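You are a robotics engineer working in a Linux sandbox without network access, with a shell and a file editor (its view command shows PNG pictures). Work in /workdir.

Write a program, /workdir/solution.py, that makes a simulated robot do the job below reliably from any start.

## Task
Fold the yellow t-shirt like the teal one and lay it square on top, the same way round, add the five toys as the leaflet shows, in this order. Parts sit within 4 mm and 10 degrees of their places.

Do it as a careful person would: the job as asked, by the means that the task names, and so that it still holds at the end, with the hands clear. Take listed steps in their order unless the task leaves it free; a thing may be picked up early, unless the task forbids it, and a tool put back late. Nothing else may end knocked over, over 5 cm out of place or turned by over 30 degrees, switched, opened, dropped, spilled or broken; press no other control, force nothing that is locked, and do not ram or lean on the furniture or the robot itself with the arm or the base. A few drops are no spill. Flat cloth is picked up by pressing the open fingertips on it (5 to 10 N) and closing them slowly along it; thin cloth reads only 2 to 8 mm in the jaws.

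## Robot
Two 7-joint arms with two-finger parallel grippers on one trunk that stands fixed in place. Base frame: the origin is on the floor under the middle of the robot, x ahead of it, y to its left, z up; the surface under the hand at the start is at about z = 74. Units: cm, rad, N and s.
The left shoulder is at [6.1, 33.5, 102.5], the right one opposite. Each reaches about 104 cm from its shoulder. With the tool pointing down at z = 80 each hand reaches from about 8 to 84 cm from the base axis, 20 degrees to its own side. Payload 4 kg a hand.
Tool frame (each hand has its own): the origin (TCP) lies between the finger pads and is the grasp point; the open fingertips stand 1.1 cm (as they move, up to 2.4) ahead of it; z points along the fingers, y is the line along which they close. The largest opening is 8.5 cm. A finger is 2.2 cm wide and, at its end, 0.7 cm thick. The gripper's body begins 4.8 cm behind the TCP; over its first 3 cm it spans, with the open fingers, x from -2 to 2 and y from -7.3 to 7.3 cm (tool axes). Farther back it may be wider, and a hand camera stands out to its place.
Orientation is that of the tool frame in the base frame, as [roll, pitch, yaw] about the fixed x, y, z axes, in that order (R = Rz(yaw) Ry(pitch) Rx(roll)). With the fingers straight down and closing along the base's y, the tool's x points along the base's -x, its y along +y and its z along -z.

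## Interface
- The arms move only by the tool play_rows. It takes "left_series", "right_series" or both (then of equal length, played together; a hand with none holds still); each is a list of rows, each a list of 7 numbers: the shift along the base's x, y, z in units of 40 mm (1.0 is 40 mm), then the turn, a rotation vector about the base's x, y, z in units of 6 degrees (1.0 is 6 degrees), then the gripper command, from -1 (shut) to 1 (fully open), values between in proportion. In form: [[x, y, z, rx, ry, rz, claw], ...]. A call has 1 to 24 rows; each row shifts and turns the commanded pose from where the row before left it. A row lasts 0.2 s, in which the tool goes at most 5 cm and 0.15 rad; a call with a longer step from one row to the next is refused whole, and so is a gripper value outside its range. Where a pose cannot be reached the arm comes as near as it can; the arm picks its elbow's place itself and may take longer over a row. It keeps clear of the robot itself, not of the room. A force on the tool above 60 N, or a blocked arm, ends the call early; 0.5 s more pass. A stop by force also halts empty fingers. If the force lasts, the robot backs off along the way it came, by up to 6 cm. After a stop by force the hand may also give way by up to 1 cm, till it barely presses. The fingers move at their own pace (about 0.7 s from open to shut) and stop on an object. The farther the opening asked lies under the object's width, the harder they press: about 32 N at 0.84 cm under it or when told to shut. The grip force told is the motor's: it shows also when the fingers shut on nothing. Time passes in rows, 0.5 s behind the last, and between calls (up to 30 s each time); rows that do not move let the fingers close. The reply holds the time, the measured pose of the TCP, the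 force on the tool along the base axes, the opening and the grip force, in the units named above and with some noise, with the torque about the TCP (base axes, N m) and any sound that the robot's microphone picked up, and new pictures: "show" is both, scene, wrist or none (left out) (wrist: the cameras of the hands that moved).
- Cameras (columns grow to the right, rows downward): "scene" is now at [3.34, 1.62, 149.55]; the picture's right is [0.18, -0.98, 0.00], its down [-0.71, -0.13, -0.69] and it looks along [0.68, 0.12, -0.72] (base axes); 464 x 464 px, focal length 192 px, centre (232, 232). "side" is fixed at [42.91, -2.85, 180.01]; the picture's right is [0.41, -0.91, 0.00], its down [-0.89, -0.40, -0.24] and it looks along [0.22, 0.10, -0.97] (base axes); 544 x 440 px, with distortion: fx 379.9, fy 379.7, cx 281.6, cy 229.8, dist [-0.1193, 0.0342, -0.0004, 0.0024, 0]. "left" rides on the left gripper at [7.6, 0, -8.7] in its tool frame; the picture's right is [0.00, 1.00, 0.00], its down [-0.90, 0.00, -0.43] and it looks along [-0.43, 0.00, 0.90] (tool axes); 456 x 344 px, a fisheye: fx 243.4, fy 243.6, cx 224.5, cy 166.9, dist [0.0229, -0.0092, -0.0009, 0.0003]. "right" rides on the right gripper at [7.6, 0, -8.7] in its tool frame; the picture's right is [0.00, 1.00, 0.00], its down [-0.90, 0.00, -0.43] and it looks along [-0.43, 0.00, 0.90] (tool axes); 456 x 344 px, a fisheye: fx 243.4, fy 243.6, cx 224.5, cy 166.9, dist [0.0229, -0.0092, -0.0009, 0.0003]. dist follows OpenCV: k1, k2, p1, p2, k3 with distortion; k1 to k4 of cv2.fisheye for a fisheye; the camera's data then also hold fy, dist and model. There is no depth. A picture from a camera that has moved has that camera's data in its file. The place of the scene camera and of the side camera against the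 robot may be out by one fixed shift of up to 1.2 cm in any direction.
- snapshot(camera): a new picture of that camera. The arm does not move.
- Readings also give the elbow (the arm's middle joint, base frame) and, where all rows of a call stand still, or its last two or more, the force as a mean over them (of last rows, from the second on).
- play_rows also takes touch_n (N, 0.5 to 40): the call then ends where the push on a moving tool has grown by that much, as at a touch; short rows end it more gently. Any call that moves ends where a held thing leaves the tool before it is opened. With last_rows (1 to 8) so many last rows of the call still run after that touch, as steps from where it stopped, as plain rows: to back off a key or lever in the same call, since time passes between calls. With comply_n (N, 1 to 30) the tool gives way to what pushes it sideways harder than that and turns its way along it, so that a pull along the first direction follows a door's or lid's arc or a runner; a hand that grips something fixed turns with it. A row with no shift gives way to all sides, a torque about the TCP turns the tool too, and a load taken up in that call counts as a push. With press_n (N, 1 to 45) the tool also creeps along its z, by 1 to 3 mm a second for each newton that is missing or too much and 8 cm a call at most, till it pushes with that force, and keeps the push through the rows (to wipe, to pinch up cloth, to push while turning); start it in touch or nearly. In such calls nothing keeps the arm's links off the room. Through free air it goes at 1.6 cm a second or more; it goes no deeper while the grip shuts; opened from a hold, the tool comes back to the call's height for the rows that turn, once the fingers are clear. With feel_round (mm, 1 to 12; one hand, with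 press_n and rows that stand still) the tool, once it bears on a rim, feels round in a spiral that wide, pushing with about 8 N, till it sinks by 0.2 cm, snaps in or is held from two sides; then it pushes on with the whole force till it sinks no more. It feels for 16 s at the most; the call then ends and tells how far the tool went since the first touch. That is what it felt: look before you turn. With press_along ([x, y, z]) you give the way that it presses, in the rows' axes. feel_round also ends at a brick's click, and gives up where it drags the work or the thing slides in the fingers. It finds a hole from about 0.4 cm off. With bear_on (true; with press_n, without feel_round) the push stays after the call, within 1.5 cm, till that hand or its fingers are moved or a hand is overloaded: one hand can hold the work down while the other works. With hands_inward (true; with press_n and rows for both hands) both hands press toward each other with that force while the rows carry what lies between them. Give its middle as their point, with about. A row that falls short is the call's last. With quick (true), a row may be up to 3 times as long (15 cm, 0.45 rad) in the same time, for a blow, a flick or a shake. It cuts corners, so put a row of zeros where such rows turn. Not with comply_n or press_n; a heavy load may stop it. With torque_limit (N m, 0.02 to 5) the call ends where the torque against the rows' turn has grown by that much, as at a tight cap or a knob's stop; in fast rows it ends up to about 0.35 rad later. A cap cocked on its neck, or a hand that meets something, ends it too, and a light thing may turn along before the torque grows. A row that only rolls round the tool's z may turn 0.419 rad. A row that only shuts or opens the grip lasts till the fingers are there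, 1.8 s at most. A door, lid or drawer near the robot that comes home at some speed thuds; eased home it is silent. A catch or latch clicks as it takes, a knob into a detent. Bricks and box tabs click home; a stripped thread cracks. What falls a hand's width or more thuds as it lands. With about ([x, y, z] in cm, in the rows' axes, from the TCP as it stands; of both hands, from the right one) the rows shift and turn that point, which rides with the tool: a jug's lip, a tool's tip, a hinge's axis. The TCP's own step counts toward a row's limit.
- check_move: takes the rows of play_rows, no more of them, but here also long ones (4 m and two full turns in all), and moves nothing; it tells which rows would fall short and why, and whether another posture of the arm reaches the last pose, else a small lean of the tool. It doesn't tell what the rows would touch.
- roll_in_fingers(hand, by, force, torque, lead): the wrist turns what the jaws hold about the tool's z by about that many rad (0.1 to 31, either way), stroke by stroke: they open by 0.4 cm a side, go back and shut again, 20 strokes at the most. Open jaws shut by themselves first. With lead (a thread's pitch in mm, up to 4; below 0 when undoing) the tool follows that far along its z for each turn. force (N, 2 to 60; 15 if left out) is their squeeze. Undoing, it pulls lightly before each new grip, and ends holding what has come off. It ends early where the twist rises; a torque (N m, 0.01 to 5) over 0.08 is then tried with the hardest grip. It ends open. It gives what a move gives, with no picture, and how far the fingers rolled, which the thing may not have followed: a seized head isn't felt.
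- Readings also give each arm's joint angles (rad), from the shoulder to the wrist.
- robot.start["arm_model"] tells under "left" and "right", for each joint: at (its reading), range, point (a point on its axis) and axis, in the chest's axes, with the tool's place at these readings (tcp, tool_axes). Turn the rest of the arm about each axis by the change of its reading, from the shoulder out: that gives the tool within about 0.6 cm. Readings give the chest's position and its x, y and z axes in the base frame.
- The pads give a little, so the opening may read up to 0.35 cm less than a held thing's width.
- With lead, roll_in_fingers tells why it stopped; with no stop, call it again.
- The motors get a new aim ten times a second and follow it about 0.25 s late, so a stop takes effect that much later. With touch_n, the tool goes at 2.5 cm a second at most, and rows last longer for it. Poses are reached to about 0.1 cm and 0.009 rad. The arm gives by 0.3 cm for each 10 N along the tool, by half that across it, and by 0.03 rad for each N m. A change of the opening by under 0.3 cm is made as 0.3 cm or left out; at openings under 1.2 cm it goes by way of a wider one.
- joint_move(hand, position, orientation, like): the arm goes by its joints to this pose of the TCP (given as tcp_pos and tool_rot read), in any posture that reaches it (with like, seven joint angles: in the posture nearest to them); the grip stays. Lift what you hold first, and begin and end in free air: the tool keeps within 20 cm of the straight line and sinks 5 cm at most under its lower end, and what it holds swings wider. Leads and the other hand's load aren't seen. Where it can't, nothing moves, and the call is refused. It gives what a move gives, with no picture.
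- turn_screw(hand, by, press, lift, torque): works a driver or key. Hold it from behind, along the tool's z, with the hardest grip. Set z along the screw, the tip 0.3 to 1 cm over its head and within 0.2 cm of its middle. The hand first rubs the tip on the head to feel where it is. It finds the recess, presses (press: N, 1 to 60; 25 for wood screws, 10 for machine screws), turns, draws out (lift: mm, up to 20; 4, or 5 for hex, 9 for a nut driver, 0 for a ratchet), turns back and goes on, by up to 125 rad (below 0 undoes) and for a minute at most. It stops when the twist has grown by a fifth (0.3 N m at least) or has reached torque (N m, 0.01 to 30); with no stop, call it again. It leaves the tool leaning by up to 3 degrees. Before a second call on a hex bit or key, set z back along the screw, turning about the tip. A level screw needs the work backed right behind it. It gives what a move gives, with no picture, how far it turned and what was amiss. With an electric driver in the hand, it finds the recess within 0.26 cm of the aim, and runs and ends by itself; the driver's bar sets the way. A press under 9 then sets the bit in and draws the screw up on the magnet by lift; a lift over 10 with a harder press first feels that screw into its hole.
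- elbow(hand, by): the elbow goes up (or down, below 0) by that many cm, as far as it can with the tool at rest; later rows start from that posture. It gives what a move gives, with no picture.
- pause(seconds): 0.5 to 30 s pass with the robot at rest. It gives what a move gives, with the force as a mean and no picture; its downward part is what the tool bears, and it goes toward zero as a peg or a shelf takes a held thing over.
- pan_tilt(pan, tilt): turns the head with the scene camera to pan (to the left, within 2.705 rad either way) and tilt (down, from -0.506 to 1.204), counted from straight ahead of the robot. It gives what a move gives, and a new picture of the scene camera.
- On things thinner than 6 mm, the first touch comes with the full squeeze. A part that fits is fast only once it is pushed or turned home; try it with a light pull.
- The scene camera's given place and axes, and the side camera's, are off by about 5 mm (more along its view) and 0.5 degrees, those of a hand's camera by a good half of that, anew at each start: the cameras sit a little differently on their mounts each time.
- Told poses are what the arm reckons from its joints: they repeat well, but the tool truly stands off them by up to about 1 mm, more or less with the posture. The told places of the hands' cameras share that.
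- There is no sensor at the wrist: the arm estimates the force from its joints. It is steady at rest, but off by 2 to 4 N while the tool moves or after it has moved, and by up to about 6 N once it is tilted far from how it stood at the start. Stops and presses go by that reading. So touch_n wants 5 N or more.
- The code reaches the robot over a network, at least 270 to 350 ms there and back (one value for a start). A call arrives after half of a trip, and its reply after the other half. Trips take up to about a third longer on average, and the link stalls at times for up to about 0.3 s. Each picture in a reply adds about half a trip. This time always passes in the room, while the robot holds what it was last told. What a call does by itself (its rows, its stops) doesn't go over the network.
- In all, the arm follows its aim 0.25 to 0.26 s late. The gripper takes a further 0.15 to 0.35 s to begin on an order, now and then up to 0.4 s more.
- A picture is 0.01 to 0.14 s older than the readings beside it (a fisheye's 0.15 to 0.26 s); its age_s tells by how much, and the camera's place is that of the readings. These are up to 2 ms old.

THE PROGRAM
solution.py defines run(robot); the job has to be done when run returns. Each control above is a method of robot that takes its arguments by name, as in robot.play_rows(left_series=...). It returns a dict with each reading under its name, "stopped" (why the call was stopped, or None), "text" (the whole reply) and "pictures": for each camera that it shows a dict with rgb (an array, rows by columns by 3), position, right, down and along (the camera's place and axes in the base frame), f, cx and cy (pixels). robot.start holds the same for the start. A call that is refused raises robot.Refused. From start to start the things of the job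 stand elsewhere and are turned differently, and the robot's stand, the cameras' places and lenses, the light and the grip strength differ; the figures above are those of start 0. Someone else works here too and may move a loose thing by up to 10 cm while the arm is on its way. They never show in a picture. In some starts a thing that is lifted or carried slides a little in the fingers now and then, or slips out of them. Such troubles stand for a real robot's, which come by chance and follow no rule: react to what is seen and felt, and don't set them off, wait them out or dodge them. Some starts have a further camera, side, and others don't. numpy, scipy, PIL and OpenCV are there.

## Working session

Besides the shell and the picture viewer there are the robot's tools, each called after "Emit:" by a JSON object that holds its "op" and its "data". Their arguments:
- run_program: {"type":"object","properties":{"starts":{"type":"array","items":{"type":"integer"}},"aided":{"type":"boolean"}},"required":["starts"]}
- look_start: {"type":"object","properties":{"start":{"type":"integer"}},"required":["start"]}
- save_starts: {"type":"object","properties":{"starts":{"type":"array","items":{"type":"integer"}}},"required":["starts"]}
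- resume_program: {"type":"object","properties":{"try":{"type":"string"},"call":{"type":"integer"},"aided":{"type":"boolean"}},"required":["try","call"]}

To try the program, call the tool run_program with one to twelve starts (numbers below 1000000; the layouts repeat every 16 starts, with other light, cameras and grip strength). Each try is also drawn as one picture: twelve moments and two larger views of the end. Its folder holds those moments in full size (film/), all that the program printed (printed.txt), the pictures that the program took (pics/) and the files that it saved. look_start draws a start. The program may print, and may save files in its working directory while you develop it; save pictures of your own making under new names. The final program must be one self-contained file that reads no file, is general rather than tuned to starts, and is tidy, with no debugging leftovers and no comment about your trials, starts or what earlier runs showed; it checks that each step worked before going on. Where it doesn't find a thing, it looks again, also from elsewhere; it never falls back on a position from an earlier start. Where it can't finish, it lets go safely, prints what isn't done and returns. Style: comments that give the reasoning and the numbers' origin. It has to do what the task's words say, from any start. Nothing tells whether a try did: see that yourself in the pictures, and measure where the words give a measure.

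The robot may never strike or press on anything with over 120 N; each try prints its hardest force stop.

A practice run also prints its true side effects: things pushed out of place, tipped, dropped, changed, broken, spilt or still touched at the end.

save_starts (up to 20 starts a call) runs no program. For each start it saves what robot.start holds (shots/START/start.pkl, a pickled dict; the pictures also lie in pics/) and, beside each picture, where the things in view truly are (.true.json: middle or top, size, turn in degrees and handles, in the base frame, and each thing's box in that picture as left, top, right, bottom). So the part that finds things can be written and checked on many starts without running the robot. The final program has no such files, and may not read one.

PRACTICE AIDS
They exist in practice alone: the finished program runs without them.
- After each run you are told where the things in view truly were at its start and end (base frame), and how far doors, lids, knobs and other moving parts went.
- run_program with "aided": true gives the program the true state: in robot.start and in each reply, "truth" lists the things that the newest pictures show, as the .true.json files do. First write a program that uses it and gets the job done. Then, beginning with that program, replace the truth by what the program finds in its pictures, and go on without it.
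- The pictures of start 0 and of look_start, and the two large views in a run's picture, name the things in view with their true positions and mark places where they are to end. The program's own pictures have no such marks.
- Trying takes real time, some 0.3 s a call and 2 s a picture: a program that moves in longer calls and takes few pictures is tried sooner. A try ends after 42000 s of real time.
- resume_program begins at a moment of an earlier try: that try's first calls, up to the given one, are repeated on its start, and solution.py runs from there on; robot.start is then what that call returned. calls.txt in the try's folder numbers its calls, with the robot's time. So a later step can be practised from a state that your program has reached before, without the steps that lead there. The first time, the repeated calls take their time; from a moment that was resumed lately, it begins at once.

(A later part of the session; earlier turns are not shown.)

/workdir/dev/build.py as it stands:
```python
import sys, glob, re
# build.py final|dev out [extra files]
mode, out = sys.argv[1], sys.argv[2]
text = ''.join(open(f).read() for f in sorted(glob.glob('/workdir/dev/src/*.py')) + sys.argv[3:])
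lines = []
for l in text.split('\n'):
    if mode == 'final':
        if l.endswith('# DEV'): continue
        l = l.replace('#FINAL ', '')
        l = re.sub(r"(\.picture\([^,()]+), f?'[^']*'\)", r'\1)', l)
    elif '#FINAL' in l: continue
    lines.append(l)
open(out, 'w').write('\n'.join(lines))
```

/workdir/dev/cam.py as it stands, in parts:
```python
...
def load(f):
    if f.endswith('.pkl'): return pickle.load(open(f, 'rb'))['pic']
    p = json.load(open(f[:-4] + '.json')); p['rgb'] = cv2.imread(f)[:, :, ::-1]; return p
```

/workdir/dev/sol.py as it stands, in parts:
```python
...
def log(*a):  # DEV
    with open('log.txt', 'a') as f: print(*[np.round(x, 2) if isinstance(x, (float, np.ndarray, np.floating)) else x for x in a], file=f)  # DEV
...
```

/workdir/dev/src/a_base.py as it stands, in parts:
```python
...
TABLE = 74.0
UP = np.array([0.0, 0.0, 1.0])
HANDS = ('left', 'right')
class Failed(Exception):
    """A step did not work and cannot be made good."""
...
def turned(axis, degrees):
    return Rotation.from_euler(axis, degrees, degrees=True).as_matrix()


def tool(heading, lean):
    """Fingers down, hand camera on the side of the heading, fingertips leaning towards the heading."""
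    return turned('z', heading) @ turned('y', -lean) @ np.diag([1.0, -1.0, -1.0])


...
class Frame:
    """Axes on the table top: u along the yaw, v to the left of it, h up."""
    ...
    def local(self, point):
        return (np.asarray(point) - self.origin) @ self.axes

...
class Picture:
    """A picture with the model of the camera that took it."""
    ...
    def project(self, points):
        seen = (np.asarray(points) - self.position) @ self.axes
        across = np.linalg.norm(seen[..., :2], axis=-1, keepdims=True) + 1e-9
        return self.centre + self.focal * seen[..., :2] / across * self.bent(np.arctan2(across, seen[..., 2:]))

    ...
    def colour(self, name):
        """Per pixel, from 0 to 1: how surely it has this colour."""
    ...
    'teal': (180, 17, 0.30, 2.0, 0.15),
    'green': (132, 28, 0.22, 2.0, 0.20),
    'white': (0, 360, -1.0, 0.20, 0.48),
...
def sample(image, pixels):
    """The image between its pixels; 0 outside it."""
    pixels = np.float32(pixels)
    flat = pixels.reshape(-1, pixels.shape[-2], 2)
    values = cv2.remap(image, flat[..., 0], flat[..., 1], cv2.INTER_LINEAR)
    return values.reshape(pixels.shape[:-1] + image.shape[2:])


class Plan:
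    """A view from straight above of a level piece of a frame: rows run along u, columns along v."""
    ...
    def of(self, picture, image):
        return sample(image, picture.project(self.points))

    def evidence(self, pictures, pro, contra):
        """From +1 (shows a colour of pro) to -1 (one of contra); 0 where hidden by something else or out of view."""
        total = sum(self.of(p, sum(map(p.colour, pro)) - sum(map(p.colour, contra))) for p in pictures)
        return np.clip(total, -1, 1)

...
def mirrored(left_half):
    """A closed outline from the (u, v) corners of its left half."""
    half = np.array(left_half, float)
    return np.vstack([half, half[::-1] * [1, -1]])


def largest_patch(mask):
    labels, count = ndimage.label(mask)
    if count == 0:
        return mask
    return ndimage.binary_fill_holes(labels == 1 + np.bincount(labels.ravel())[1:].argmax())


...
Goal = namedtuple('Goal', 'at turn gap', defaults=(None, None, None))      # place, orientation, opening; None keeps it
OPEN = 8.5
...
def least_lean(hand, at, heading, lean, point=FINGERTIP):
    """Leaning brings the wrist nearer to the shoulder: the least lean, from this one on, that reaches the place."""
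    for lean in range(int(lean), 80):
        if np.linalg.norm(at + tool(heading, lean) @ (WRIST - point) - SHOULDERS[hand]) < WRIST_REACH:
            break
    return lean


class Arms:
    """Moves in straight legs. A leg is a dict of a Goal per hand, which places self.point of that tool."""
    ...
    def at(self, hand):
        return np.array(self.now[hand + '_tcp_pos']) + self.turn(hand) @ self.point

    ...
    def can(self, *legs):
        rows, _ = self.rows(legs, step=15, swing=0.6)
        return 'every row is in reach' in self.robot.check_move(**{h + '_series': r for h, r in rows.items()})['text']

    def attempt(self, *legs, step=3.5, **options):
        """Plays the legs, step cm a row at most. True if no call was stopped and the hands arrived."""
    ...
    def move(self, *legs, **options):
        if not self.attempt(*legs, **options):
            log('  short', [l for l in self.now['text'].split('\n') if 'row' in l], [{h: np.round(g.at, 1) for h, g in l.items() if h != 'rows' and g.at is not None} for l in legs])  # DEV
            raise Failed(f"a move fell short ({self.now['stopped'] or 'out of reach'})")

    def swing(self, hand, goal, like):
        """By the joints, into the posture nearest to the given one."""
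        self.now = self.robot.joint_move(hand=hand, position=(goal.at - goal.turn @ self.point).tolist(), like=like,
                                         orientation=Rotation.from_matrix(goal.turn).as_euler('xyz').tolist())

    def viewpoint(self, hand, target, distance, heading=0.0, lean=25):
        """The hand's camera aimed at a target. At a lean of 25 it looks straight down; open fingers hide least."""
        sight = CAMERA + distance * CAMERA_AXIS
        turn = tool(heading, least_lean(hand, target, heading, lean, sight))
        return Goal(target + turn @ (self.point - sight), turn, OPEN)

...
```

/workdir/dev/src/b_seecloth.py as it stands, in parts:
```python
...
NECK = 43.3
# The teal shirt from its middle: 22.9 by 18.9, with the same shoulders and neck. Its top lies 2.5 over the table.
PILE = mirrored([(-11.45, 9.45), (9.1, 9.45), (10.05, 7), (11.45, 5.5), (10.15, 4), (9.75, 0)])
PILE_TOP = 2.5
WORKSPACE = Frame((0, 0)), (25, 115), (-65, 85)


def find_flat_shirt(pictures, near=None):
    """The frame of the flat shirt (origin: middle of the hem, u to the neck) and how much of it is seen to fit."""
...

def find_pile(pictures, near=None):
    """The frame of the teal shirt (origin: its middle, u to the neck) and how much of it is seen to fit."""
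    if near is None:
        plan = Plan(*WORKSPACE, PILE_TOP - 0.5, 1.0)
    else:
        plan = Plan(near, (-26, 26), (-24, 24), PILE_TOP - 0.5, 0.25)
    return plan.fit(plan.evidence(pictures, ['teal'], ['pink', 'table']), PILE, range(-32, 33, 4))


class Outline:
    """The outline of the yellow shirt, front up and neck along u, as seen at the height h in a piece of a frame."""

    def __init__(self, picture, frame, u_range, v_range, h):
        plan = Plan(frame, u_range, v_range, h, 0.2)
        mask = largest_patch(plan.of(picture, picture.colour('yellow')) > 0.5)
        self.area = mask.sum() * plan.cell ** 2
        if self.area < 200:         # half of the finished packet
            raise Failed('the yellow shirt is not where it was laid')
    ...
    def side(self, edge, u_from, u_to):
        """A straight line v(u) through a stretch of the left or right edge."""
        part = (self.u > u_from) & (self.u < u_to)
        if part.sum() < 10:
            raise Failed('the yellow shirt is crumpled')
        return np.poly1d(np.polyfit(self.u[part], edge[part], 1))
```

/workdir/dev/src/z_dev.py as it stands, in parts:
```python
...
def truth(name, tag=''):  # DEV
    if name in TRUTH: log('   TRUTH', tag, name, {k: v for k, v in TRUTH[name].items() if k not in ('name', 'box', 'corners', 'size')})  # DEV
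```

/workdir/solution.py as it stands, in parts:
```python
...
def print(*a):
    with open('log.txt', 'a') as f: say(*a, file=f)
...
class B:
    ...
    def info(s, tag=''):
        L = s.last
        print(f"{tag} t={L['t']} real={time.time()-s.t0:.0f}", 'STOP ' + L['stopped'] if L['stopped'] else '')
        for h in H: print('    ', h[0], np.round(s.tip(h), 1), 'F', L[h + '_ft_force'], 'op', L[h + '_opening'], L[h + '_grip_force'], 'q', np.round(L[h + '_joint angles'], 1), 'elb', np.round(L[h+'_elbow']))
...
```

View /workdir/view/a.png

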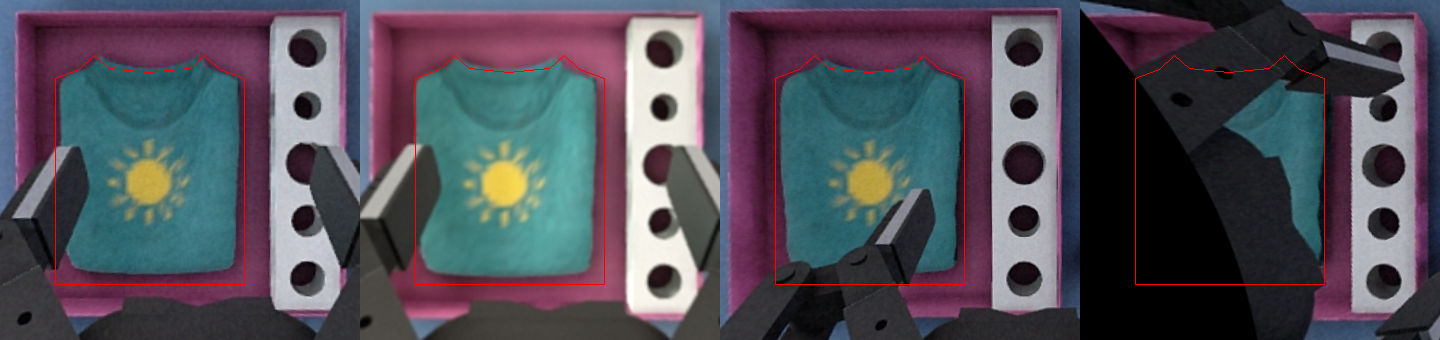

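```bash
cd /workdir; for d in runs/005_start* runs/004_start0; do echo -n "$d: "; grep -A2 -E "^(shut|apex|hang|laid3)" $d/log.txt | grep -oE "^(shut|apex2?|hang|laid3)|op [0-9.]+ [0-9.]+" | tr '\n' ' ' | sed 's/op //g'; echo; done; grep -m1 -n "left the tool" -r runs/006_start8/log.txt; grep -E "lift|above" runs/006_start{1,8,26,20}/log.txt | cut -c15-150 | head -42
```

```text
runs/005_start0: shut 0.29 20.3 0.32 21.3 apex 0.32 20.4 0.32 20.8 shut 0.36 25.7 0.32 19.8 apex2 0.36 25.8 0.32 19.5 shut 0.79 15.6 0.4 31.7 hang 0.68 11.5 0.4 31.5 laid3 0.68 12.6 0.4 32.0 
runs/005_start11: shut 0.29 42.6 0.48 4.7 apex 0.29 42.7 0.26 42.8 shut 0.32 42.7 0.19 34.8 apex2 0.32 43.0 0.19 34.7 shut 0.64 25.3 0.64 26.3 hang 0.64 23.9 0.64 24.7 laid3 0.64 24.2 0.64 24.5 
runs/005_start12: shut 0.35 20.5 0.33 7.3 apex 0.33 20.6 0.33 7.1 shut 0.35 21.1 0.45 20.5 apex2 0.35 21.1 0.4 21.1 shut 0.8 10.9 0.72 9.9 hang 0.72 9.7 0.65 8.2 laid3 0.72 9.2 0.6 8.0 
runs/005_start2: shut 0.19 26.0 0.32 27.1 apex 0.19 26.0 0.32 27.0 shut 0.32 27.1 0.29 27.1 apex2 0.32 27.0 0.26 26.8 shut 0.83 3.2 0.64 11.4 hang 0.32 18.4 0.51 26.6 laid3 0.32 18.5 0.51 27.0 
runs/005_start5: shut 0.28 44.7 0.28 38.5 apex 0.28 44.8 0.28 38.5 shut 0.28 44.1 0.2 33.9 apex2 0.28 44.0 0.2 34.4 shut 0.6 33.3 0.65 26.2 hang 0.6 32.7 0.6 24.3 laid3 0.6 32.8 0.6 23.5 
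runs/005_start7: shut 0.32 13.5 0.35 7.4 apex 0.32 14.2 0.35 6.6 shut 0.35 41.5 0.29 5.6 apex2 0.35 41.8 0.16 42.0 shut 0.35 41.4 0.51 42.1 hang 0.32 41.9 0.48 42.1 laid3 0.35 41.9 0.48 41.8 
runs/005_start8: shut 0.29 40.6 0.23 40.6 apex 0.29 40.5 0.23 40.9 shut 0.32 37.2 0.23 41.1 apex2 0.32 37.0 0.23 40.5 shut 0.52 41.1 0.61 23.4 hang 0.52 40.6 0.61 22.5 laid3 0.52 40.9 0.52 40.5 
runs/005_start9: shut 0.42 4.7 0.42 5.9 apex 0.42 3.9 0.19 37.2 shut 0.46 8.3 0.46 5.1 apex2 0.42 8.1 0.42 3.9 shut 0.87 9.1 0.84 6.8 hang 0.8 6.4 0.76 4.9 laid3 0.8 5.9 0.76 4.6 
runs/004_start0: 
1/log.txt:   lift bubble bottle [49.6, -26.0, 90.0] tilt 0 yaw -111.0 tcp [ 49.68 -25.98  93.21] 3.15 10.2 [0.3, -0.6, -0.3]
1/log.txt:   above off=[0. 0.] bubble bottle [43.8, -17.9, 83.2] tilt 0 yaw -125.0 tcp [ 43.79 -17.91  86.25] 3.15 10.2 [0.6, 0.3, 0.4]
1/log.txt:   lift kaleidoscope [56.4, -28.4, 90.6] tilt 1 yaw 142.0 tcp [ 56.36 -28.34  94.42] 2.88 18.5 [1.4, -1.0, 0.2]
1/log.txt:   above off=[0. 0.] kaleidoscope [49.5, -17.8, 83.8] tilt 1 yaw 142.0 tcp [ 49.43 -17.81  87.65] 2.88 18.2 [1.0, -0.3, 1.3]
1/log.txt:   lift dough tub [55.8, -39.9, 88.9] tilt 0 yaw -31.0 tcp [ 55.87 -39.91  91.86] 3.97 17.2 [1.2, -0.3, -1.7]
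1/log.txt:   above off=[0. 0.] dough tub [55.0, -17.9, 81.4] tilt 1 yaw -27.0 tcp [ 55.02 -17.78  84.81] 3.97 16.2 [0.0, -1.3, -0.8]
1/log.txt:   lift sidewalk chalk [43.8, -27.5, 89.8] tilt 1 yaw -123.0 tcp [ 43.93 -27.47  93.04] 2.35 17.2 [-0.4, -0.3, -1.4]
1/log.txt:   above off=[0. 0.] sidewalk chalk [60.5, -17.9, 82.8] tilt 1 yaw -138.0 tcp [ 60.6  -17.82  86.09] 2.35 17.8 [0.4, -1.6, -1.
1/log.txt:   lift bead tube [38.9, -38.0, 89.4] tilt 0 yaw -79.0 tcp [ 38.93 -38.01  91.79] 3.49 18.5 [1.7, -1.4, -0.9]
1/log.txt:   above off=[0. 0.] bead tube [64.2, -41.4, 75.8] tilt 90 yaw -108.0 tcp [ 64.85 -18.75  91.71] 3.13 0.0 [0.4, -3.1, 0.3]
8/log.txt:   lift bubble bottle [53.3, -46.8, 90.0] tilt 0 yaw 110.0 tcp [ 53.3  -46.77  93.19] 3.13 14.6 [-2.7, 1.1, -1.8]
8/log.txt:   above off=[-0.2  0. ] bubble bottle [48.6, -27.8, 83.2] tilt 0 yaw 95.0 tcp [ 48.63 -27.8   86.32] 3.13 15.1 [-2.2, 1.0, -1
8/log.txt:   lift kaleidoscope [63.5, -40.4, 90.7] tilt 0 yaw -35.0 tcp [ 63.47 -40.35  94.55] 2.87 19.3 [-1.1, 0.6, 0.1]
8/log.txt:   above off=[ 0.  -0.3] kaleidoscope [54.3, -28.1, 83.8] tilt 0 yaw -110.0 tcp [ 54.38 -28.09  87.57] 2.87 19.9 [-3.3, -0.7, 
8/log.txt:   lift dough tub [65.4, -48.2, 88.7] tilt 0 yaw 132.0 tcp [ 65.28 -48.24  91.74] 3.97 19.7 [-1.8, -0.6, 0.0]
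8/log.txt:   above off=[0 0] dough tub [60.0, -27.7, 81.9] tilt 0 yaw 133.0 tcp [ 60.02 -27.7   84.96] 3.97 19.3 [-1.6, 1.6, 0.2]
8/log.txt:   lift sidewalk chalk [65.1, -34.9, 89.9] tilt 0 yaw 177.0 tcp [ 65.05 -34.9   93.02] 2.35 18.8 [-1.3, 1.6, -0.9]
8/log.txt:   above off=[0.1 0. ] sidewalk chalk [65.8, -27.7, 82.9] tilt 0 yaw 177.0 tcp [ 65.79 -27.68  86.11] 2.35 18.6 [-2.4, 0.6, 0.
8/log.txt:   lift bead tube [45.8, -49.2, 89.4] tilt 0 yaw 53.0 tcp [ 45.73 -49.27  91.88] 3.48 19.5 [-2.9, 0.8, 0.5]
8/log.txt:   above off=[0.   0.15] bead tube [71.2, -27.6, 82.4] tilt 1 yaw 49.0 tcp [ 71.25 -27.59  84.79] 3.48 19.0 [-2.7, 1.1, 0.9]
26/log.txt:   lift bubble bottle [43.9, -43.9, 90.1] tilt 0 yaw 7.0 tcp [ 43.92 -43.95  93.26] 3.11 10.7 [-0.4, -2.3, -3.4]
26/log.txt:   above off=[0 0] bubble bottle [43.7, -22.7, 83.1] tilt 0 yaw -8.0 tcp [ 43.8  -22.75  86.33] 3.11 10.8 [2.9, -2.7, 1.3]
26/log.txt:   lift kaleidoscope [59.9, -39.0, 90.8] tilt 1 yaw -76.0 tcp [ 59.94 -39.07  94.55] 2.87 19.1 [1.4, -0.8, -0.4]
26/log.txt:   above off=[0.1 0. ] kaleidoscope [49.5, -22.8, 83.8] tilt 1 yaw -46.0 tcp [ 49.44 -22.86  87.57] 2.87 19.0 [1.1, -2.1, 0.1
26/log.txt:   lift dough tub [69.4, -39.2, 88.8] tilt 0 yaw -31.0 tcp [ 69.2  -39.27  91.79] 3.95 17.1 [0.7, -1.8, -0.8]
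26/log.txt:   above off=[0.   0.15] dough tub [55.1, -22.6, 81.8] tilt 0 yaw -30.0 tcp [ 54.95 -22.66  84.88] 3.95 17.2 [0.7, -1.8, -2.2
26/log.txt:   lift sidewalk chalk [49.1, -33.1, 89.9] tilt 0 yaw -129.0 tcp [ 49.13 -33.2   92.9 ] 2.34 18.3 [1.0, -1.3, -1.1]
26/log.txt:   above off=[-0.2  0. ] sidewalk chalk [60.3, -22.7, 83.2] tilt 1 yaw -144.0 tcp [ 60.42 -22.81  86.17] 2.34 18.2 [1.5, -1.0
26/log.txt:   lift bead tube [55.1, -31.5, 89.3] tilt 0 yaw -43.0 tcp [ 55.1  -31.54  91.78] 3.46 19.3 [1.6, -0.4, -0.4]
26/log.txt:   above off=[ 0.  -0.3] bead tube [66.5, -23.0, 83.2] tilt 1 yaw -43.0 tcp [ 66.42 -23.05  85.54] 3.46 15.8 [1.0, -2.0, 9.6]
20/log.txt:   lift bubble bottle [55.7, -39.6, 90.0] tilt 0 yaw -26.0 tcp [ 55.65 -39.54  93.18] 3.13 7.8 [0.3, -0.2, -1.4]
20/log.txt:   above off=[0. 0.] bubble bottle [43.9, -17.8, 83.1] tilt 0 yaw -25.0 tcp [ 43.82 -17.8   86.22] 3.13 8.7 [-1.2, -1.2, -1.0
20/log.txt:   lift kaleidoscope [64.2, -25.6, 90.7] tilt 0 yaw 54.0 tcp [ 64.08 -25.62  94.52] 2.89 20.8 [-1.5, -0.9, -1.5]
20/log.txt:   above off=[0. 0.] kaleidoscope [49.6, -17.8, 83.8] tilt 1 yaw 69.0 tcp [ 49.43 -17.8   87.54] 2.89 20.6 [-1.0, -0.1, -0.3]
20/log.txt:   lift dough tub [46.0, -35.2, 88.9] tilt 0 yaw 38.0 tcp [ 45.98 -35.18  91.84] 4.01 20.8 [-2.2, 0.5, -1.1]
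20/log.txt:   above off=[0. 0.] dough tub [55.1, -17.8, 81.9] tilt 1 yaw 38.0 tcp [ 55.04 -17.76  84.88] 4.01 21.2 [-1.5, 0.8, -2.5]
20/log.txt:   lift sidewalk chalk [70.8, -31.2, 90.0] tilt 0 yaw 23.0 tcp [ 70.79 -31.24  93.05] 2.35 5.2 [-1.5, -0.6, -2.0]
20/log.txt:   above off=[0. 0.] sidewalk chalk [60.6, -17.7, 83.0] tilt 0 yaw 23.0 tcp [ 60.6  -17.71  86.01] 2.35 4.7 [-1.0, 0.1, 0.2]
20/log.txt:   lift bead tube [55.0, -27.9, 89.4] tilt 0 yaw 155.0 tcp [ 55.06 -27.93  91.69] 3.47 5.8 [-0.4, 0.7, -1.4]
20/log.txt:   above off=[0. 0.] bead tube [66.2, -17.9, 82.8] tilt 0 yaw 155.0 tcp [ 66.21 -17.87  85.07] 3.47 5.9 [-1.4, -1.5, -1.6]grep: runs/004_start0/log.txt: No such file or directory
```

```bash
cd /workdir; python - <<'E'
import re
p='dev/src/a_base.py'; s=open(p).read()
s=s.replace("'green': (132, 28, 0.22, 2.0, 0.20)","'green': (122, 38, 0.22, 2.0, 0.20)")
open(p,'w').write(s)
p='dev/src/b_seecloth.py'; s=open(p).read()
s=s.replace("""# The teal shirt from its middle: 22.9 by 18.9, with the same shoulders and neck. Its top lies 2.5 over the table.
PILE = mirrored([(-11.45, 9.45), (9.1, 9.45), (10.05, 7), (11.45, 5.5), (10.15, 4), (9.75, 0)])""",
"""# The teal shirt from its middle: fold, shoulder, neck. Its top lies 2.5 over the table.
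PILE = mirrored([(-10.8, 8.2), (-10, 8.9), (8.6, 9.0), (9.7, 7), (10.8, 5.3), (9.9, 3.8), (9.5, 0)])""")
s+='''

def cloth_points(picture):
    """Points of the table, one per square cm, that lie at least 2 cm inside the yellow shirt."""
    plan = Plan(*WORKSPACE, 0.5, 1.0)
    return plan.points[ndimage.binary_erosion(largest_patch(plan.of(picture, picture.colour('yellow')) > 0.5), iterations=2)]


def has_moved(points, pictures):
    """Does bare table show where the shirt was?"""
    bare = sum(sample(p.colour('table'), p.project(points)) for p in pictures) > 0.5
    log('  bare', int(bare.sum()), 'of', len(points))  # DEV
    return bare.sum() > 15
'''
open(p,'w').write(s)
E
cat > dev/src/c_fold.py <<'E'


# ---------------------------------------------------------------- folding

# The shirt lies on its front but must end front up. Three lifts with both hands do that:
#   flip:  take it by its right side and lay it over to the left; it comes to lie front up on its own left flap;
#   tuck:  take it on the other fold line, let that flap hang and lay the shirt down on it;
#   drape: take the strip by its middle, so that it hangs folded, and lay it on the pile.

HALF_WIDTH = 8.65       # a little under the pile's 9, since the folds relax outwards while the shirt hangs
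TRIES = 4
V = dict(heading=15, lean=50, gap=4.0, hem=0, inset=2.5, gap3=5.5, press=10, pat=0, sweep=3)  # DEV


def pinch(arms, places, gap, thickness, seen):
    """Pinches the cloth at a Goal per hand. False, with open hands above it, if it had moved or too little was caught."""
    def above(h):
        return {hand: Goal(goal.at + h * UP, goal.turn, gap) for hand, goal in places.items()}

    arms.move(above(12), above(4))
    if has_moved(seen, [arms.picture(hand, 'hover') for hand in HANDS]):
        arms.move(above(12))
        return False
    arms.move(above(0.5), step=2)
    pressing = {'press_n': V['press'], 'press_along': [0, 0, -1]}
    arms.attempt({'left': Goal(), 'right': Goal(), 'rows': 3}, **pressing)
    # Rows that only change the grip wait for the fingers; a trace of a shift keeps them to their 0.2 s.
    low = {hand: arms.at(hand) for hand in HANDS}
    arms.attempt({**{hand: Goal(low[hand] - 0.06 * UP, None, 0) for hand in HANDS}, 'rows': 8},
                 {**{hand: Goal(low[hand] - 0.04 * UP) for hand in HANDS}, 'rows': 2}, **pressing)
    info(arms, 'shut')  # DEV
    if min(map(arms.opening, HANDS)) >= thickness:
        return True
    arms.attempt({**{hand: Goal(low[hand] + 0.3 * UP, None, gap) for hand in HANDS}, 'rows': 4})
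    arms.move(above(12), step=2)
    return False


def let_go(arms, way, gap=3.0):
    """Opens a little and draws the fingers off along the cloth, which spreads the pinched ridge again."""
    ends = {hand: arms.at(hand) for hand in HANDS}
    info(arms, 'laid')  # DEV
    arms.move({**{hand: Goal(gap=gap) for hand in HANDS}, 'rows': 2},
              {**{hand: Goal(ends[hand] + way) for hand in HANDS}, 'rows': 3},
              {hand: Goal(ends[hand] + way + 8 * UP) for hand in HANDS})


def survey(arms, bench, middle, tag):
    """A picture from the left hand, 42 cm over a point of the bench, with the right hand out of its view."""
    arms.move({'left': arms.viewpoint('left', bench(*middle), 42), 'right': Goal(bench(2, -16, 20), tool(70, 50))})
    picture = arms.picture('left', tag)
    truth('yellow t-shirt', tag)  # DEV
    return picture


def flip(arms, shirt, bench):
    for _ in range(TRIES):
        picture = survey(arms, bench, bench.local(shirt(21, 0))[:2], 'flat')
        shirt, fit = find_flat_shirt([picture], shirt)
        log('flat', shirt.origin, shirt.yaw, fit)  # DEV
        if fit < 0.6:
            continue
        # Sleeve and hem corner, each far enough inside for both open fingertips to land on cloth.
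        sleeve, hem = shirt(33, -22.3), shirt(2.6, -15.3)
        places = {'left': Goal(sleeve, tool(shirt.yaw, least_lean('left', sleeve, shirt.yaw, 20))),
                  'right': Goal(hem, tool(shirt.yaw + 90, 50))}
        if pinch(arms, places, 4.0, 0.12, cloth_points(picture)):
            break
    else:
        raise Failed('the flat shirt could not be picked up')

    def both(v, h, sleeve_v, sleeve_h, lean, right):
        sleeve = bench(33, sleeve_v, sleeve_h)
        return {'left': Goal(sleeve, tool(bench.yaw, least_lean('left', sleeve, bench.yaw, lean))),
                'right': Goal(bench(2.6, v, h), tool(bench.yaw + right, 55))}

    arms.move({'left': Goal(sleeve + [0, -3, 10]), 'right': Goal(hem + [0, -2, 6])}, both(-9.8, 22, -9.8, 29, 40, 80), step=2.5)
    info(arms, 'apex')  # DEV
    arms.picture('scene', 'apex'); truth('yellow t-shirt', 'apex')  # DEV
    arms.move(both(0.6, 20, 0.6, 27, 40, 80), both(16.6, 5, 17.6, 11, 30, 75), both(19.6, 1.5, 26.6, 1.5, 20, 75), step=2.5)
    let_go(arms, bench.axes @ [0, 2.5, 0.5])


def tuck_legs(line, length, heading):
    """The way of both hands from the pinch to the lay. line: origin at the collar hand's end, u along the fold."""
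    legs = []
    HEM = [[(-3, 5), (-18.5, 16.3), (-17.5, 15.5), (-9.5, 10.5), (-6, 5), (0, 1.5)],  # DEV
           [(-3, 5), (-21.5, 13.3), (-20, 13), (-9.5, 9.5), (-6, 4.5), (0, 1.5)],  # DEV
           [(-3, 5), (-9, 15), (-11, 14), (-9, 10), (-6, 5), (0, 1.5)]][V['hem']]  # DEV
    for (v, h), (hem_v, hem_h) in zip([(-2, 6), (-14.5, 20.3), (-16.5, 18), (-8.5, 13), (-3.5, 6.5), (0, 1.5)], HEM):
        collar = line(0, v, h)
        span = np.sqrt(length ** 2 - (v - hem_v) ** 2 - (h - hem_h) ** 2)
        legs.append({'left': Goal(collar, tool(line.yaw, least_lean('left', collar, line.yaw, 20))),
                     'right': Goal(line(-span, hem_v, hem_h), tool(line.yaw + heading, V['lean']))})
    return legs


def tuck(arms, bench):
    for _ in range(TRIES):
        picture = survey(arms, bench, (19, 10), 'flip')
        shape = Outline(picture, bench, (-10, 52), (-10, 42), 0.7)
        neck_u, neck_v = shape.neck
        fold = neck_v + HALF_WIDTH
        hem_u = np.interp(fold, shape.v, shape.near)
        log('flipped', shape.front_up, shape.neck, hem_u, shape.side(shape.right, 3, 36)([2, 38]))  # DEV
        if not shape.front_up or not 38 < neck_u - hem_u < 47:
            raise Failed('the shirt did not come to lie front up')
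        collar, hem = bench(neck_u - 2.3, fold), bench(hem_u + 2.5, fold)
        line = Frame(bench(neck_u - 2.3, fold - 4), bench.yaw)
        for heading in range(V['heading'], 76, 10):
            places = {'left': Goal(collar, tool(bench.yaw, least_lean('left', collar, bench.yaw, 20))),
                      'right': Goal(hem, tool(bench.yaw + heading, V['lean']))}
            legs = tuck_legs(line, neck_u - hem_u - 4.8, heading)
            if arms.can({hand: goal._replace(at=goal.at + 12 * UP) for hand, goal in places.items()}, places, *legs[1:3], legs[-1]):
                break
        log('heading', heading)  # DEV
        if pinch(arms, places, V['gap'], 0.12, cloth_points(picture)):
            break
    else:
        raise Failed('the half-folded shirt could not be picked up')
    arms.move(*legs[:2], step=2.5)
    info(arms, 'apex2')  # DEV
    arms.picture('scene', 'apex2'); truth('yellow t-shirt', 'apex2')  # DEV
    arms.move(*legs[2:], step=2)
    let_go(arms, bench.axes @ [0, V['sweep'], 0.5])


def look_at_pile(arms, pile):
    for shift in ((0, 0), (-4, 4), (4, -4)):
        arms.move({'right': arms.viewpoint('right', pile(*shift, PILE_TOP), 34, lean=28)})
        found, fit = find_pile([arms.picture('right', 'pile')], pile)
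        log('pile', found.origin, found.yaw, fit); truth('folded teal t-shirt')  # DEV
        if fit > 0.55:
            return found
    raise Failed('the teal shirt is not to be seen')


def drape(arms, bench, pile):
    for _ in range(TRIES):
        picture = survey(arms, bench, (19, 7), 'tuck')
        shape = Outline(picture, bench, (-10, 52), (-12, 36), 0.9)
        neck_u, neck_v = shape.neck
        left, right = (shape.side(edge, neck_u - 33, neck_u - 5) for edge in (shape.left, shape.right))
        middle = (left + right) / 2
        strip = Frame(bench(neck_u - 21.8, middle(neck_u - 21.8)), bench.yaw + np.degrees(np.arctan(middle[1])))
        half = (left - right)(neck_u - 21.8) / 2 - V['inset']
        log('strip', shape.front_up, shape.neck, 'off', neck_v - middle(neck_u), 'yaw', strip.yaw, 'width', np.interp(neck_u - np.array([39, 33, 27, 22, 16, 10, 4]), shape.u, shape.left - shape.right))  # DEV
        pile = look_at_pile(arms, pile)
        grips = {'left': (strip(0, half), strip.yaw - 90), 'right': (strip(0, -half), strip.yaw + 90)}
        places = {hand: Goal(at, tool(heading, least_lean(hand, at, heading, 32))) for hand, (at, heading) in grips.items()}
        if pinch(arms, places, V['gap3'], 0.5, cloth_points(picture)):
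            break
    else:
        raise Failed('the folded strip could not be picked up by all its layers')

    def both(frame, u, h, pitch):
        turn = frame.axes @ turned('y', -pitch)
        return {'left': Goal(frame(u, half, h), turn @ tool(-90, 32)), 'right': Goal(frame(u, -half, h), turn @ tool(90, 32))}

    arms.move(both(strip, 0, 28, 45), step=2.5)
    info(arms, 'hang')  # DEV
    arms.move(both(pile, 12, 28, 45), step=2.5)
    arms.picture('scene', 'over')  # DEV
    for pitch in (40, 30, 20, 10, 0):
        legs = both(pile, 11, 24, 45), both(pile, -2.8, 9, pitch), both(pile, -9.3, 4.6, pitch)
        if arms.can(*legs, both(pile, -14, 15, pitch)):
            break
    log('pitch', pitch)  # DEV
    arms.move(*legs, step=2)
    let_go(arms, pile.axes @ [-3.5, 0, 2.4], gap=3.5)
    return pile


def locate(arms):
    """Where the shirt and the pile roughly are; brings both arms into the postures that they work in."""
    pictures = [Picture(arms.robot.start['pictures'][camera]) for camera in ('scene', *HANDS)]
    # Both wrists start near the end of their last joint's range, turned the other way round.
    arms.swing('left', Goal(np.array([60, 32, 103.0]), tool(0, 25)), like=[0.1, 0.5, 0.0, 1.5, 0.0, 0.8, -0.1])
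    arms.swing('right', Goal(np.array([48, -12, 102.0]), tool(40, 35)), like=[-0.5, 0.6, -0.9, 1.9, 0.0, 0.5, 0.6])
    for left, right in (((70, 38), (58, -8)), ((55, 50), (55, -28)), ((80, 25), (62, 5)), (None, None)):
        (shirt, shirt_fit), (pile, pile_fit) = find_flat_shirt(pictures), find_pile(pictures)
        log('locate', shirt.origin, shirt.yaw, shirt_fit, pile.origin, pile.yaw, pile_fit)  # DEV
        if shirt_fit > 0.7 and pile_fit > 0.45:
            return shirt, pile
        if left is None:
            raise Failed('the two shirts are not to be seen')
        arms.move({hand: arms.viewpoint(hand, np.array([*at, TABLE]), 45) for hand, at in zip(HANDS, (left, right))})
        pictures = [arms.picture(camera, 'search') for camera in ('scene', *HANDS)]


def fold(arms):
    shirt, pile = locate(arms)
    pile = look_at_pile(arms, pile)
    bench = Frame((max(pile.origin[0] - 17, 42), pile.origin[1] + 22.5))
    log('bench', bench.origin)  # DEV
    flip(arms, shirt, bench)
    tuck(arms, bench)
    return drape(arms, bench, pile)
E
cat > dev/x_fold.py <<'E'
IDS = {(77.9, 41.2): 0, (68.3, 42.2): 1, (70.1, 43.5): 2, (67.3, 39.9): 3, (65.6, 42.5): 4, (72.8, 36.1): 5, (72.9, 40.0): 6, (67.6, 33.2): 7, (66.7, 29.1): 8, (73.8, 36.0): 9, (65.6, 34.9): 10, (75.4, 28.4): 11, (56.4, 43.8): 12, (59.9, 46.6): 13, (58.8, 33.3): 14, (64.4, 29.7): 15}
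def layout(robot):
    TRUTH.update({t['name']: t for t in robot.start['truth']})
    c = np.array(TRUTH['yellow t-shirt']['centre'][:2]); return IDS[min(IDS, key=lambda k: np.linalg.norm(c - k))]
def endviews(arms, pile, tag):
    park = Goal(pile(-5, 36, 25), tool(-45, 30), OPEN)
    arms.move({'left': park, 'right': arms.viewpoint('right', pile(0, 0, 5), 30, lean=28)}); arms.picture('right', tag); truth('yellow t-shirt', tag)
    g = arms.viewpoint('right', pile(0, 0, 5), 30, lean=28)
    arms.move({'right': g._replace(at=g.at + [-6, 0, 0]), 'left': arms.viewpoint('left', pile(0, 5, 4), 30, heading=-75, lean=78)}); arms.picture('right', tag + 'B'); arms.picture('left', tag + 'C')
    arms.move({'left': park})
def run(robot):
    arms = Arms(robot); k = layout(robot); V.update(VARIANTS.get(k, {})); log(k, V)
    try:
        pile = fold(arms)
        endviews(arms, pile, 'end')
        if V['pat']:
            for u, v in ((-8.5, -6), (-8.5, 0), (-8.5, 6), (5, 6.5), (5, -6.5)):
                R = tool(0, 10)
                arms.move({'right': Goal(pile(u, v, 10), R, 0.0)}, {'right': Goal(pile(u, v, 5))})
                arms.attempt({'right': Goal(), 'rows': 4}, press_n=20, press_along=[0, 0, -1]); info(arms, 'pat')
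                arms.move({'right': Goal(pile(u, v, 10))})
            endviews(arms, pile, 'patted')
    except Failed as e:
        print('FAILED', e); info(arms, 'failed'); arms.picture('scene', 'failed')
E
cat > dev/x_var.py <<'E'
VARIANTS = {0: dict(heading=15), 1: dict(heading=30, pat=1), 2: dict(heading=45), 4: dict(heading=15, hem=1), 5: dict(heading=30, hem=2),
            7: dict(heading=15, hem=2, inset=2.0), 8: dict(heading=30, gap=5.0, inset=3.2), 9: dict(heading=30, hem=1, press=7), 11: dict(heading=5, lean=45, pat=1),
            12: dict(heading=15, gap=5.0), 13: dict(heading=15, sweep=1.5), 14: dict(heading=45, hem=1, gap3=4.5)}
E
python dev/build.py dev solution.py dev/x_fold.py dev/x_var.py; python dev/t_cloth.py | sed -n '17,24p;25,40p' | cut -c1-110
```

```text
runs/006_start0 [0.32 0.58] -1.6 0.75
runs/006_start1 [-0.25  0.4 ] -1.2 0.78
runs/006_start13 [-0.07  0.36] -1.8 0.74
runs/006_start20 [-0.04  0.09] -2.0 0.69
runs/006_start26 [-0.11  0.38] -1.3 0.78
runs/006_start3 [0.16 0.45] -2.0 0.73
runs/006_start8 [-0.12  0.5 ] -1.8 0.76
runs/006_start9 [0.5 0.3] -2.3 0.70
start0 s03_flip True neck [39.45  8.2 ] err [ 0.05 -0.2 ] right 1.4 -1.6
start0 s07_tuck True neck [41.29  7.  ] err [ 0.09 -0.1 ] right -5.6 -4.2
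start11 s03_flip True neck [39.79  8.  ] err [-0.31  0.1 ] right 0.8 1.0
start11 s07_tuck True neck [43.03  7.6 ] err [-0.47  0.2 ] right -5.2 -3.2
start12 s03_flip True neck [41.23  9.6 ] err [-0.17  0.4 ] right 2.0 1.0
start12 s07_tuck True neck [41.84  9.6 ] err [-0.16  0.5 ] right -4.5 -1.6
start2 s03_flip True neck [39.75  8.  ] err [-0.75 -0.5 ] right 1.1 -0.3
start2 s07_tuck True neck [41.13  7.4 ] err [-0.87 -0.6 ] right -4.1 -2.2
start5 s03_flip True neck [41.12  8.4 ] err [ 0.12 -0.3 ] right 0.8 -1.2
start5 s07_tuck True neck [43.27  6.6 ] err [-0.03 -0.2 ] right -6.2 -3.5
start7 s03_flip True neck [38.35  9.4 ] err [-0.35  0.3 ] right 1.5 1.2
start7 s07_tuck True neck [41.18  8.4 ] err [-0.52  0.5 ] right -3.6 -1.4
start8 s03_flip True neck [40.33  9.2 ] err [-0.37 -0.2 ] right 0.8 0.8
start8 s07_tuck True neck [41.91  8.  ] err [-0.49 -0.1 ] right -5.2 -1.8
start9 s03_flip True neck [39.99  8.8 ] err [-0.81 -0.  ] right 1.9 0.7
start9 s07_tuck True neck [41.07  7.8 ] err [-0.63  0.1 ] right -4.3 -1.5
```

```bash
cd /workdir; python - <<'E'
p='dev/src/b_seecloth.py'; s=open(p).read()
old=s[s.index("def find_pile"):s.index("class Outline")]
new='''def find_pile(pictures, near=None):
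    """The frame of the teal shirt (origin: its middle, u to the neck) and how much of it is seen to fit."""
    if near is None:
        plan = Plan(*WORKSPACE, PILE_TOP - 0.5, 1.0)
    else:
        plan = Plan(near, (-26, 26), (-24, 24), PILE_TOP - 0.5, 0.25)
    pile, fit = plan.fit(plan.evidence(pictures, ['teal'], ['pink', 'table']), PILE, range(-32, 33, 4))
    if near is not None:
        # The soft outline tells the turn to 2 degrees only; where the tray agrees, its straight walls tell it better.
        plan = Plan(pile, (-22, 22), (-26, 20), TRAY_HEIGHT, 0.25)
        tray, _ = plan.fit(plan.evidence(pictures, ['pink', 'white', 'teal'], ['table']), TRAY, range(-4, 5, 2))
        if abs(tray.yaw - pile.yaw) < 4:
            pile = Frame(pile.origin, tray.yaw)
    return pile, fit


'''
s=s.replace(old,new).replace("PILE_TOP = 2.5\n","PILE_TOP = 2.5\nTRAY = mirrored([(-14.6, 15.8), (14.6, 15.8)])\nTRAY_HEIGHT = 3.6\n")
open(p,'w').write(s)
E
python dev/t_cloth.py | sed -n '1,24p' | sed 's/.*| pile//' | cut -c1-110 | tail -14
cat > dev/mock.py <<'E'
import sys,pickle,glob,os,numpy as np,inspect
from scipy.spatial.transform import Rotation as R
sys.path.insert(0,'/workdir'); os.makedirs('/tmp/mock',exist_ok=True); os.chdir('/tmp/mock'); os.system('rm -f log.txt')
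import solution
class M:
    class Refused(Exception): pass
    def __init__(s):
        s.start=pickle.load(open('/workdir/shots/9/start.pkl','rb')); s.st={k:v for k,v in s.start.items() if k!='pictures'}
        s.start['truth']=pickle.load(open('/workdir/runs/006_start9/s01_tray_right.pkl','rb'))['truth']
    def joint_move(s,hand,position,orientation,like): s.st[hand+'_tcp_pos']=position; s.st[hand+'_tool_rot']=orientation; return dict(s.st)
    def check_move(s,**k):
        assert all(len(v)<=24 for v in k.values()),[len(v) for v in k.values()]
        return {'text':'every row is in reach'}
    def play_rows(s,show=None,**k):
        for h in ('left','right'):
            for r in k.get(h+'_series',[]):
                r=np.array(r); assert np.linalg.norm(r[:3])*4<=5 and np.radians(np.linalg.norm(r[3:6])*6)<=0.15,r
                s.st[h+'_tcp_pos']=list(s.st[h+'_tcp_pos']+r[:3]*4); s.st[h+'_tool_rot']=list((R.from_rotvec(np.radians(r[3:6]*6))*R.from_euler('xyz',s.st[h+'_tool_rot'])).as_euler('xyz')); s.st[h+'_opening']=max(0.6,(r[6]+1)*4.26)
        s.st['t']+=0.8+0.2*len(k.get('left_series',k.get('right_series')))
        return dict(s.st)
    def snapshot(s,camera):
        tag=inspect.stack()[1].frame.f_locals.get('tag')
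        f={'flip':'005_start9/s03_flip_left','tuck':'005_start9/s07_tuck_left','pile':'006_start9/s01_tray_right','end':'005_start9/s12_end_right'}.get(tag)
        p=pickle.load(open(f'/workdir/runs/{f}.pkl','rb'))['pic'] if f else dict(s.start['pictures'][camera])
        if tag=='hover': p['rgb']=p['rgb']*0
        return {'pictures':{camera:p}}
solution.run(M()); print(open('log.txt').read())
E
python dev/build.py dev solution.py dev/x_fold.py dev/x_var.py; python dev/mock.py | grep -v TRUTH | cut -c1-170
```

```text
 [-0.51 -0.25] -3.2 0.66 [-0.41 -0.4 ] 0.1 0.80 0.3s
 [-0.9  0.3] 0.0 0.61 [-0.4   0.05] 0.0 0.77 0.3s
 [-0.42 -0.13] 3.4 0.69 [-0.48 -0.32] 0.0 0.80 0.3s
 [ 0.09 -0.7 ] 0.0 0.68 [-0.16 -0.7 ] 0.0 0.79 0.3s
 [-0.9  0.3] 0.0 0.58 [-0.46 -0.08] 0.7 0.74 0.3s
 [0.09 0.3 ] -0.0 0.62 [-0.66 -0.2 ] -0.0 0.77 0.3s
runs/006_start0 [0.32 0.58] 0.0 0.75
runs/006_start1 [-0.25  0.4 ] -0.0 0.78
runs/006_start13 [-0.07  0.36] 0.2 0.74
runs/006_start20 [-0.04  0.09] 0.3 0.69
runs/006_start26 [-0.11  0.38] -0.1 0.78
runs/006_start3 [0.16 0.45] -0.0 0.73
runs/006_start8 [-0.12  0.5 ] 0.1 0.76
runs/006_start9 [0.5 0.3] 0.3 0.70
9 {'heading': 30, 'lean': 50, 'gap': 4.0, 'hem': 1, 'inset': 2.5, 'gap3': 5.5, 'press': 7, 'pat': 0, 'sweep': 3}
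locate [51.35 36.   74.  ] 0.0 0.92 [59.6  -7.56 74.  ] 3.5 0.55
pile [60.4  -7.01 74.  ] 0.26 0.7
bench [43.4  15.49 74.  ]
flat [50.88 36.55 74.  ] -1.54 0.72
  bare 0 of 794
shut t=13.399999999999999 real=0 l [83.3 13.4 74.5] 0.6 0.1 r [53.1 21.2 74.5] 0.6 0.1
apex t=17.0 real=0 l [ 76.4   5.7 103. ] 0.6 0.1 r [46.   5.7 96. ] 0.6 0.1
laid t=22.0 real=0 l [76.4 42.1 75.5] 0.6 0.1 r [46.  35.1 75.5] 0.6 0.1
flipped True [39.59  4.8 ] 0.4 [-2.11 -3.29]
heading 30
  bare 0 of 758
shut t=36.199999999999996 real=0 l [80.7 28.9 74.5] 0.6 0.1 r [46.3 28.9 74.5] 0.6 0.1
apex2 t=39.599999999999994 real=0 l [80.7 10.4 94.3] 0.6 0.1 r [47.8  3.4 87.3] 0.6 0.1
laid t=43.8 real=0 l [80.7 24.9 75.5] 0.6 0.1 r [46.3 24.9 75.5] 0.6 0.1
strip True [40.56  3.8 ] off 0.17 yaw 2.71 width [23.96 21.64 19.04 18.8  18.6  18.2  18.16]
pile [60.39 -7.   74.  ] 0.33 0.7
  bare 0 of 560
shut t=60.99999999999999 real=1 l [61.8 25.1 74.5] 0.6 0.1 r [62.5 11.  74.5] 0.6 0.1
hang t=64.19999999999999 real=1 l [ 61.8  25.1 102. ] 0.6 0.1 r [ 62.5  11.  102. ] 0.6 0.1
pitch 40
laid t=71.6 real=1 l [51.1  0.  78.6] 0.6 0.1 r [ 51.1 -14.1  78.6] 0.6 0.1
```

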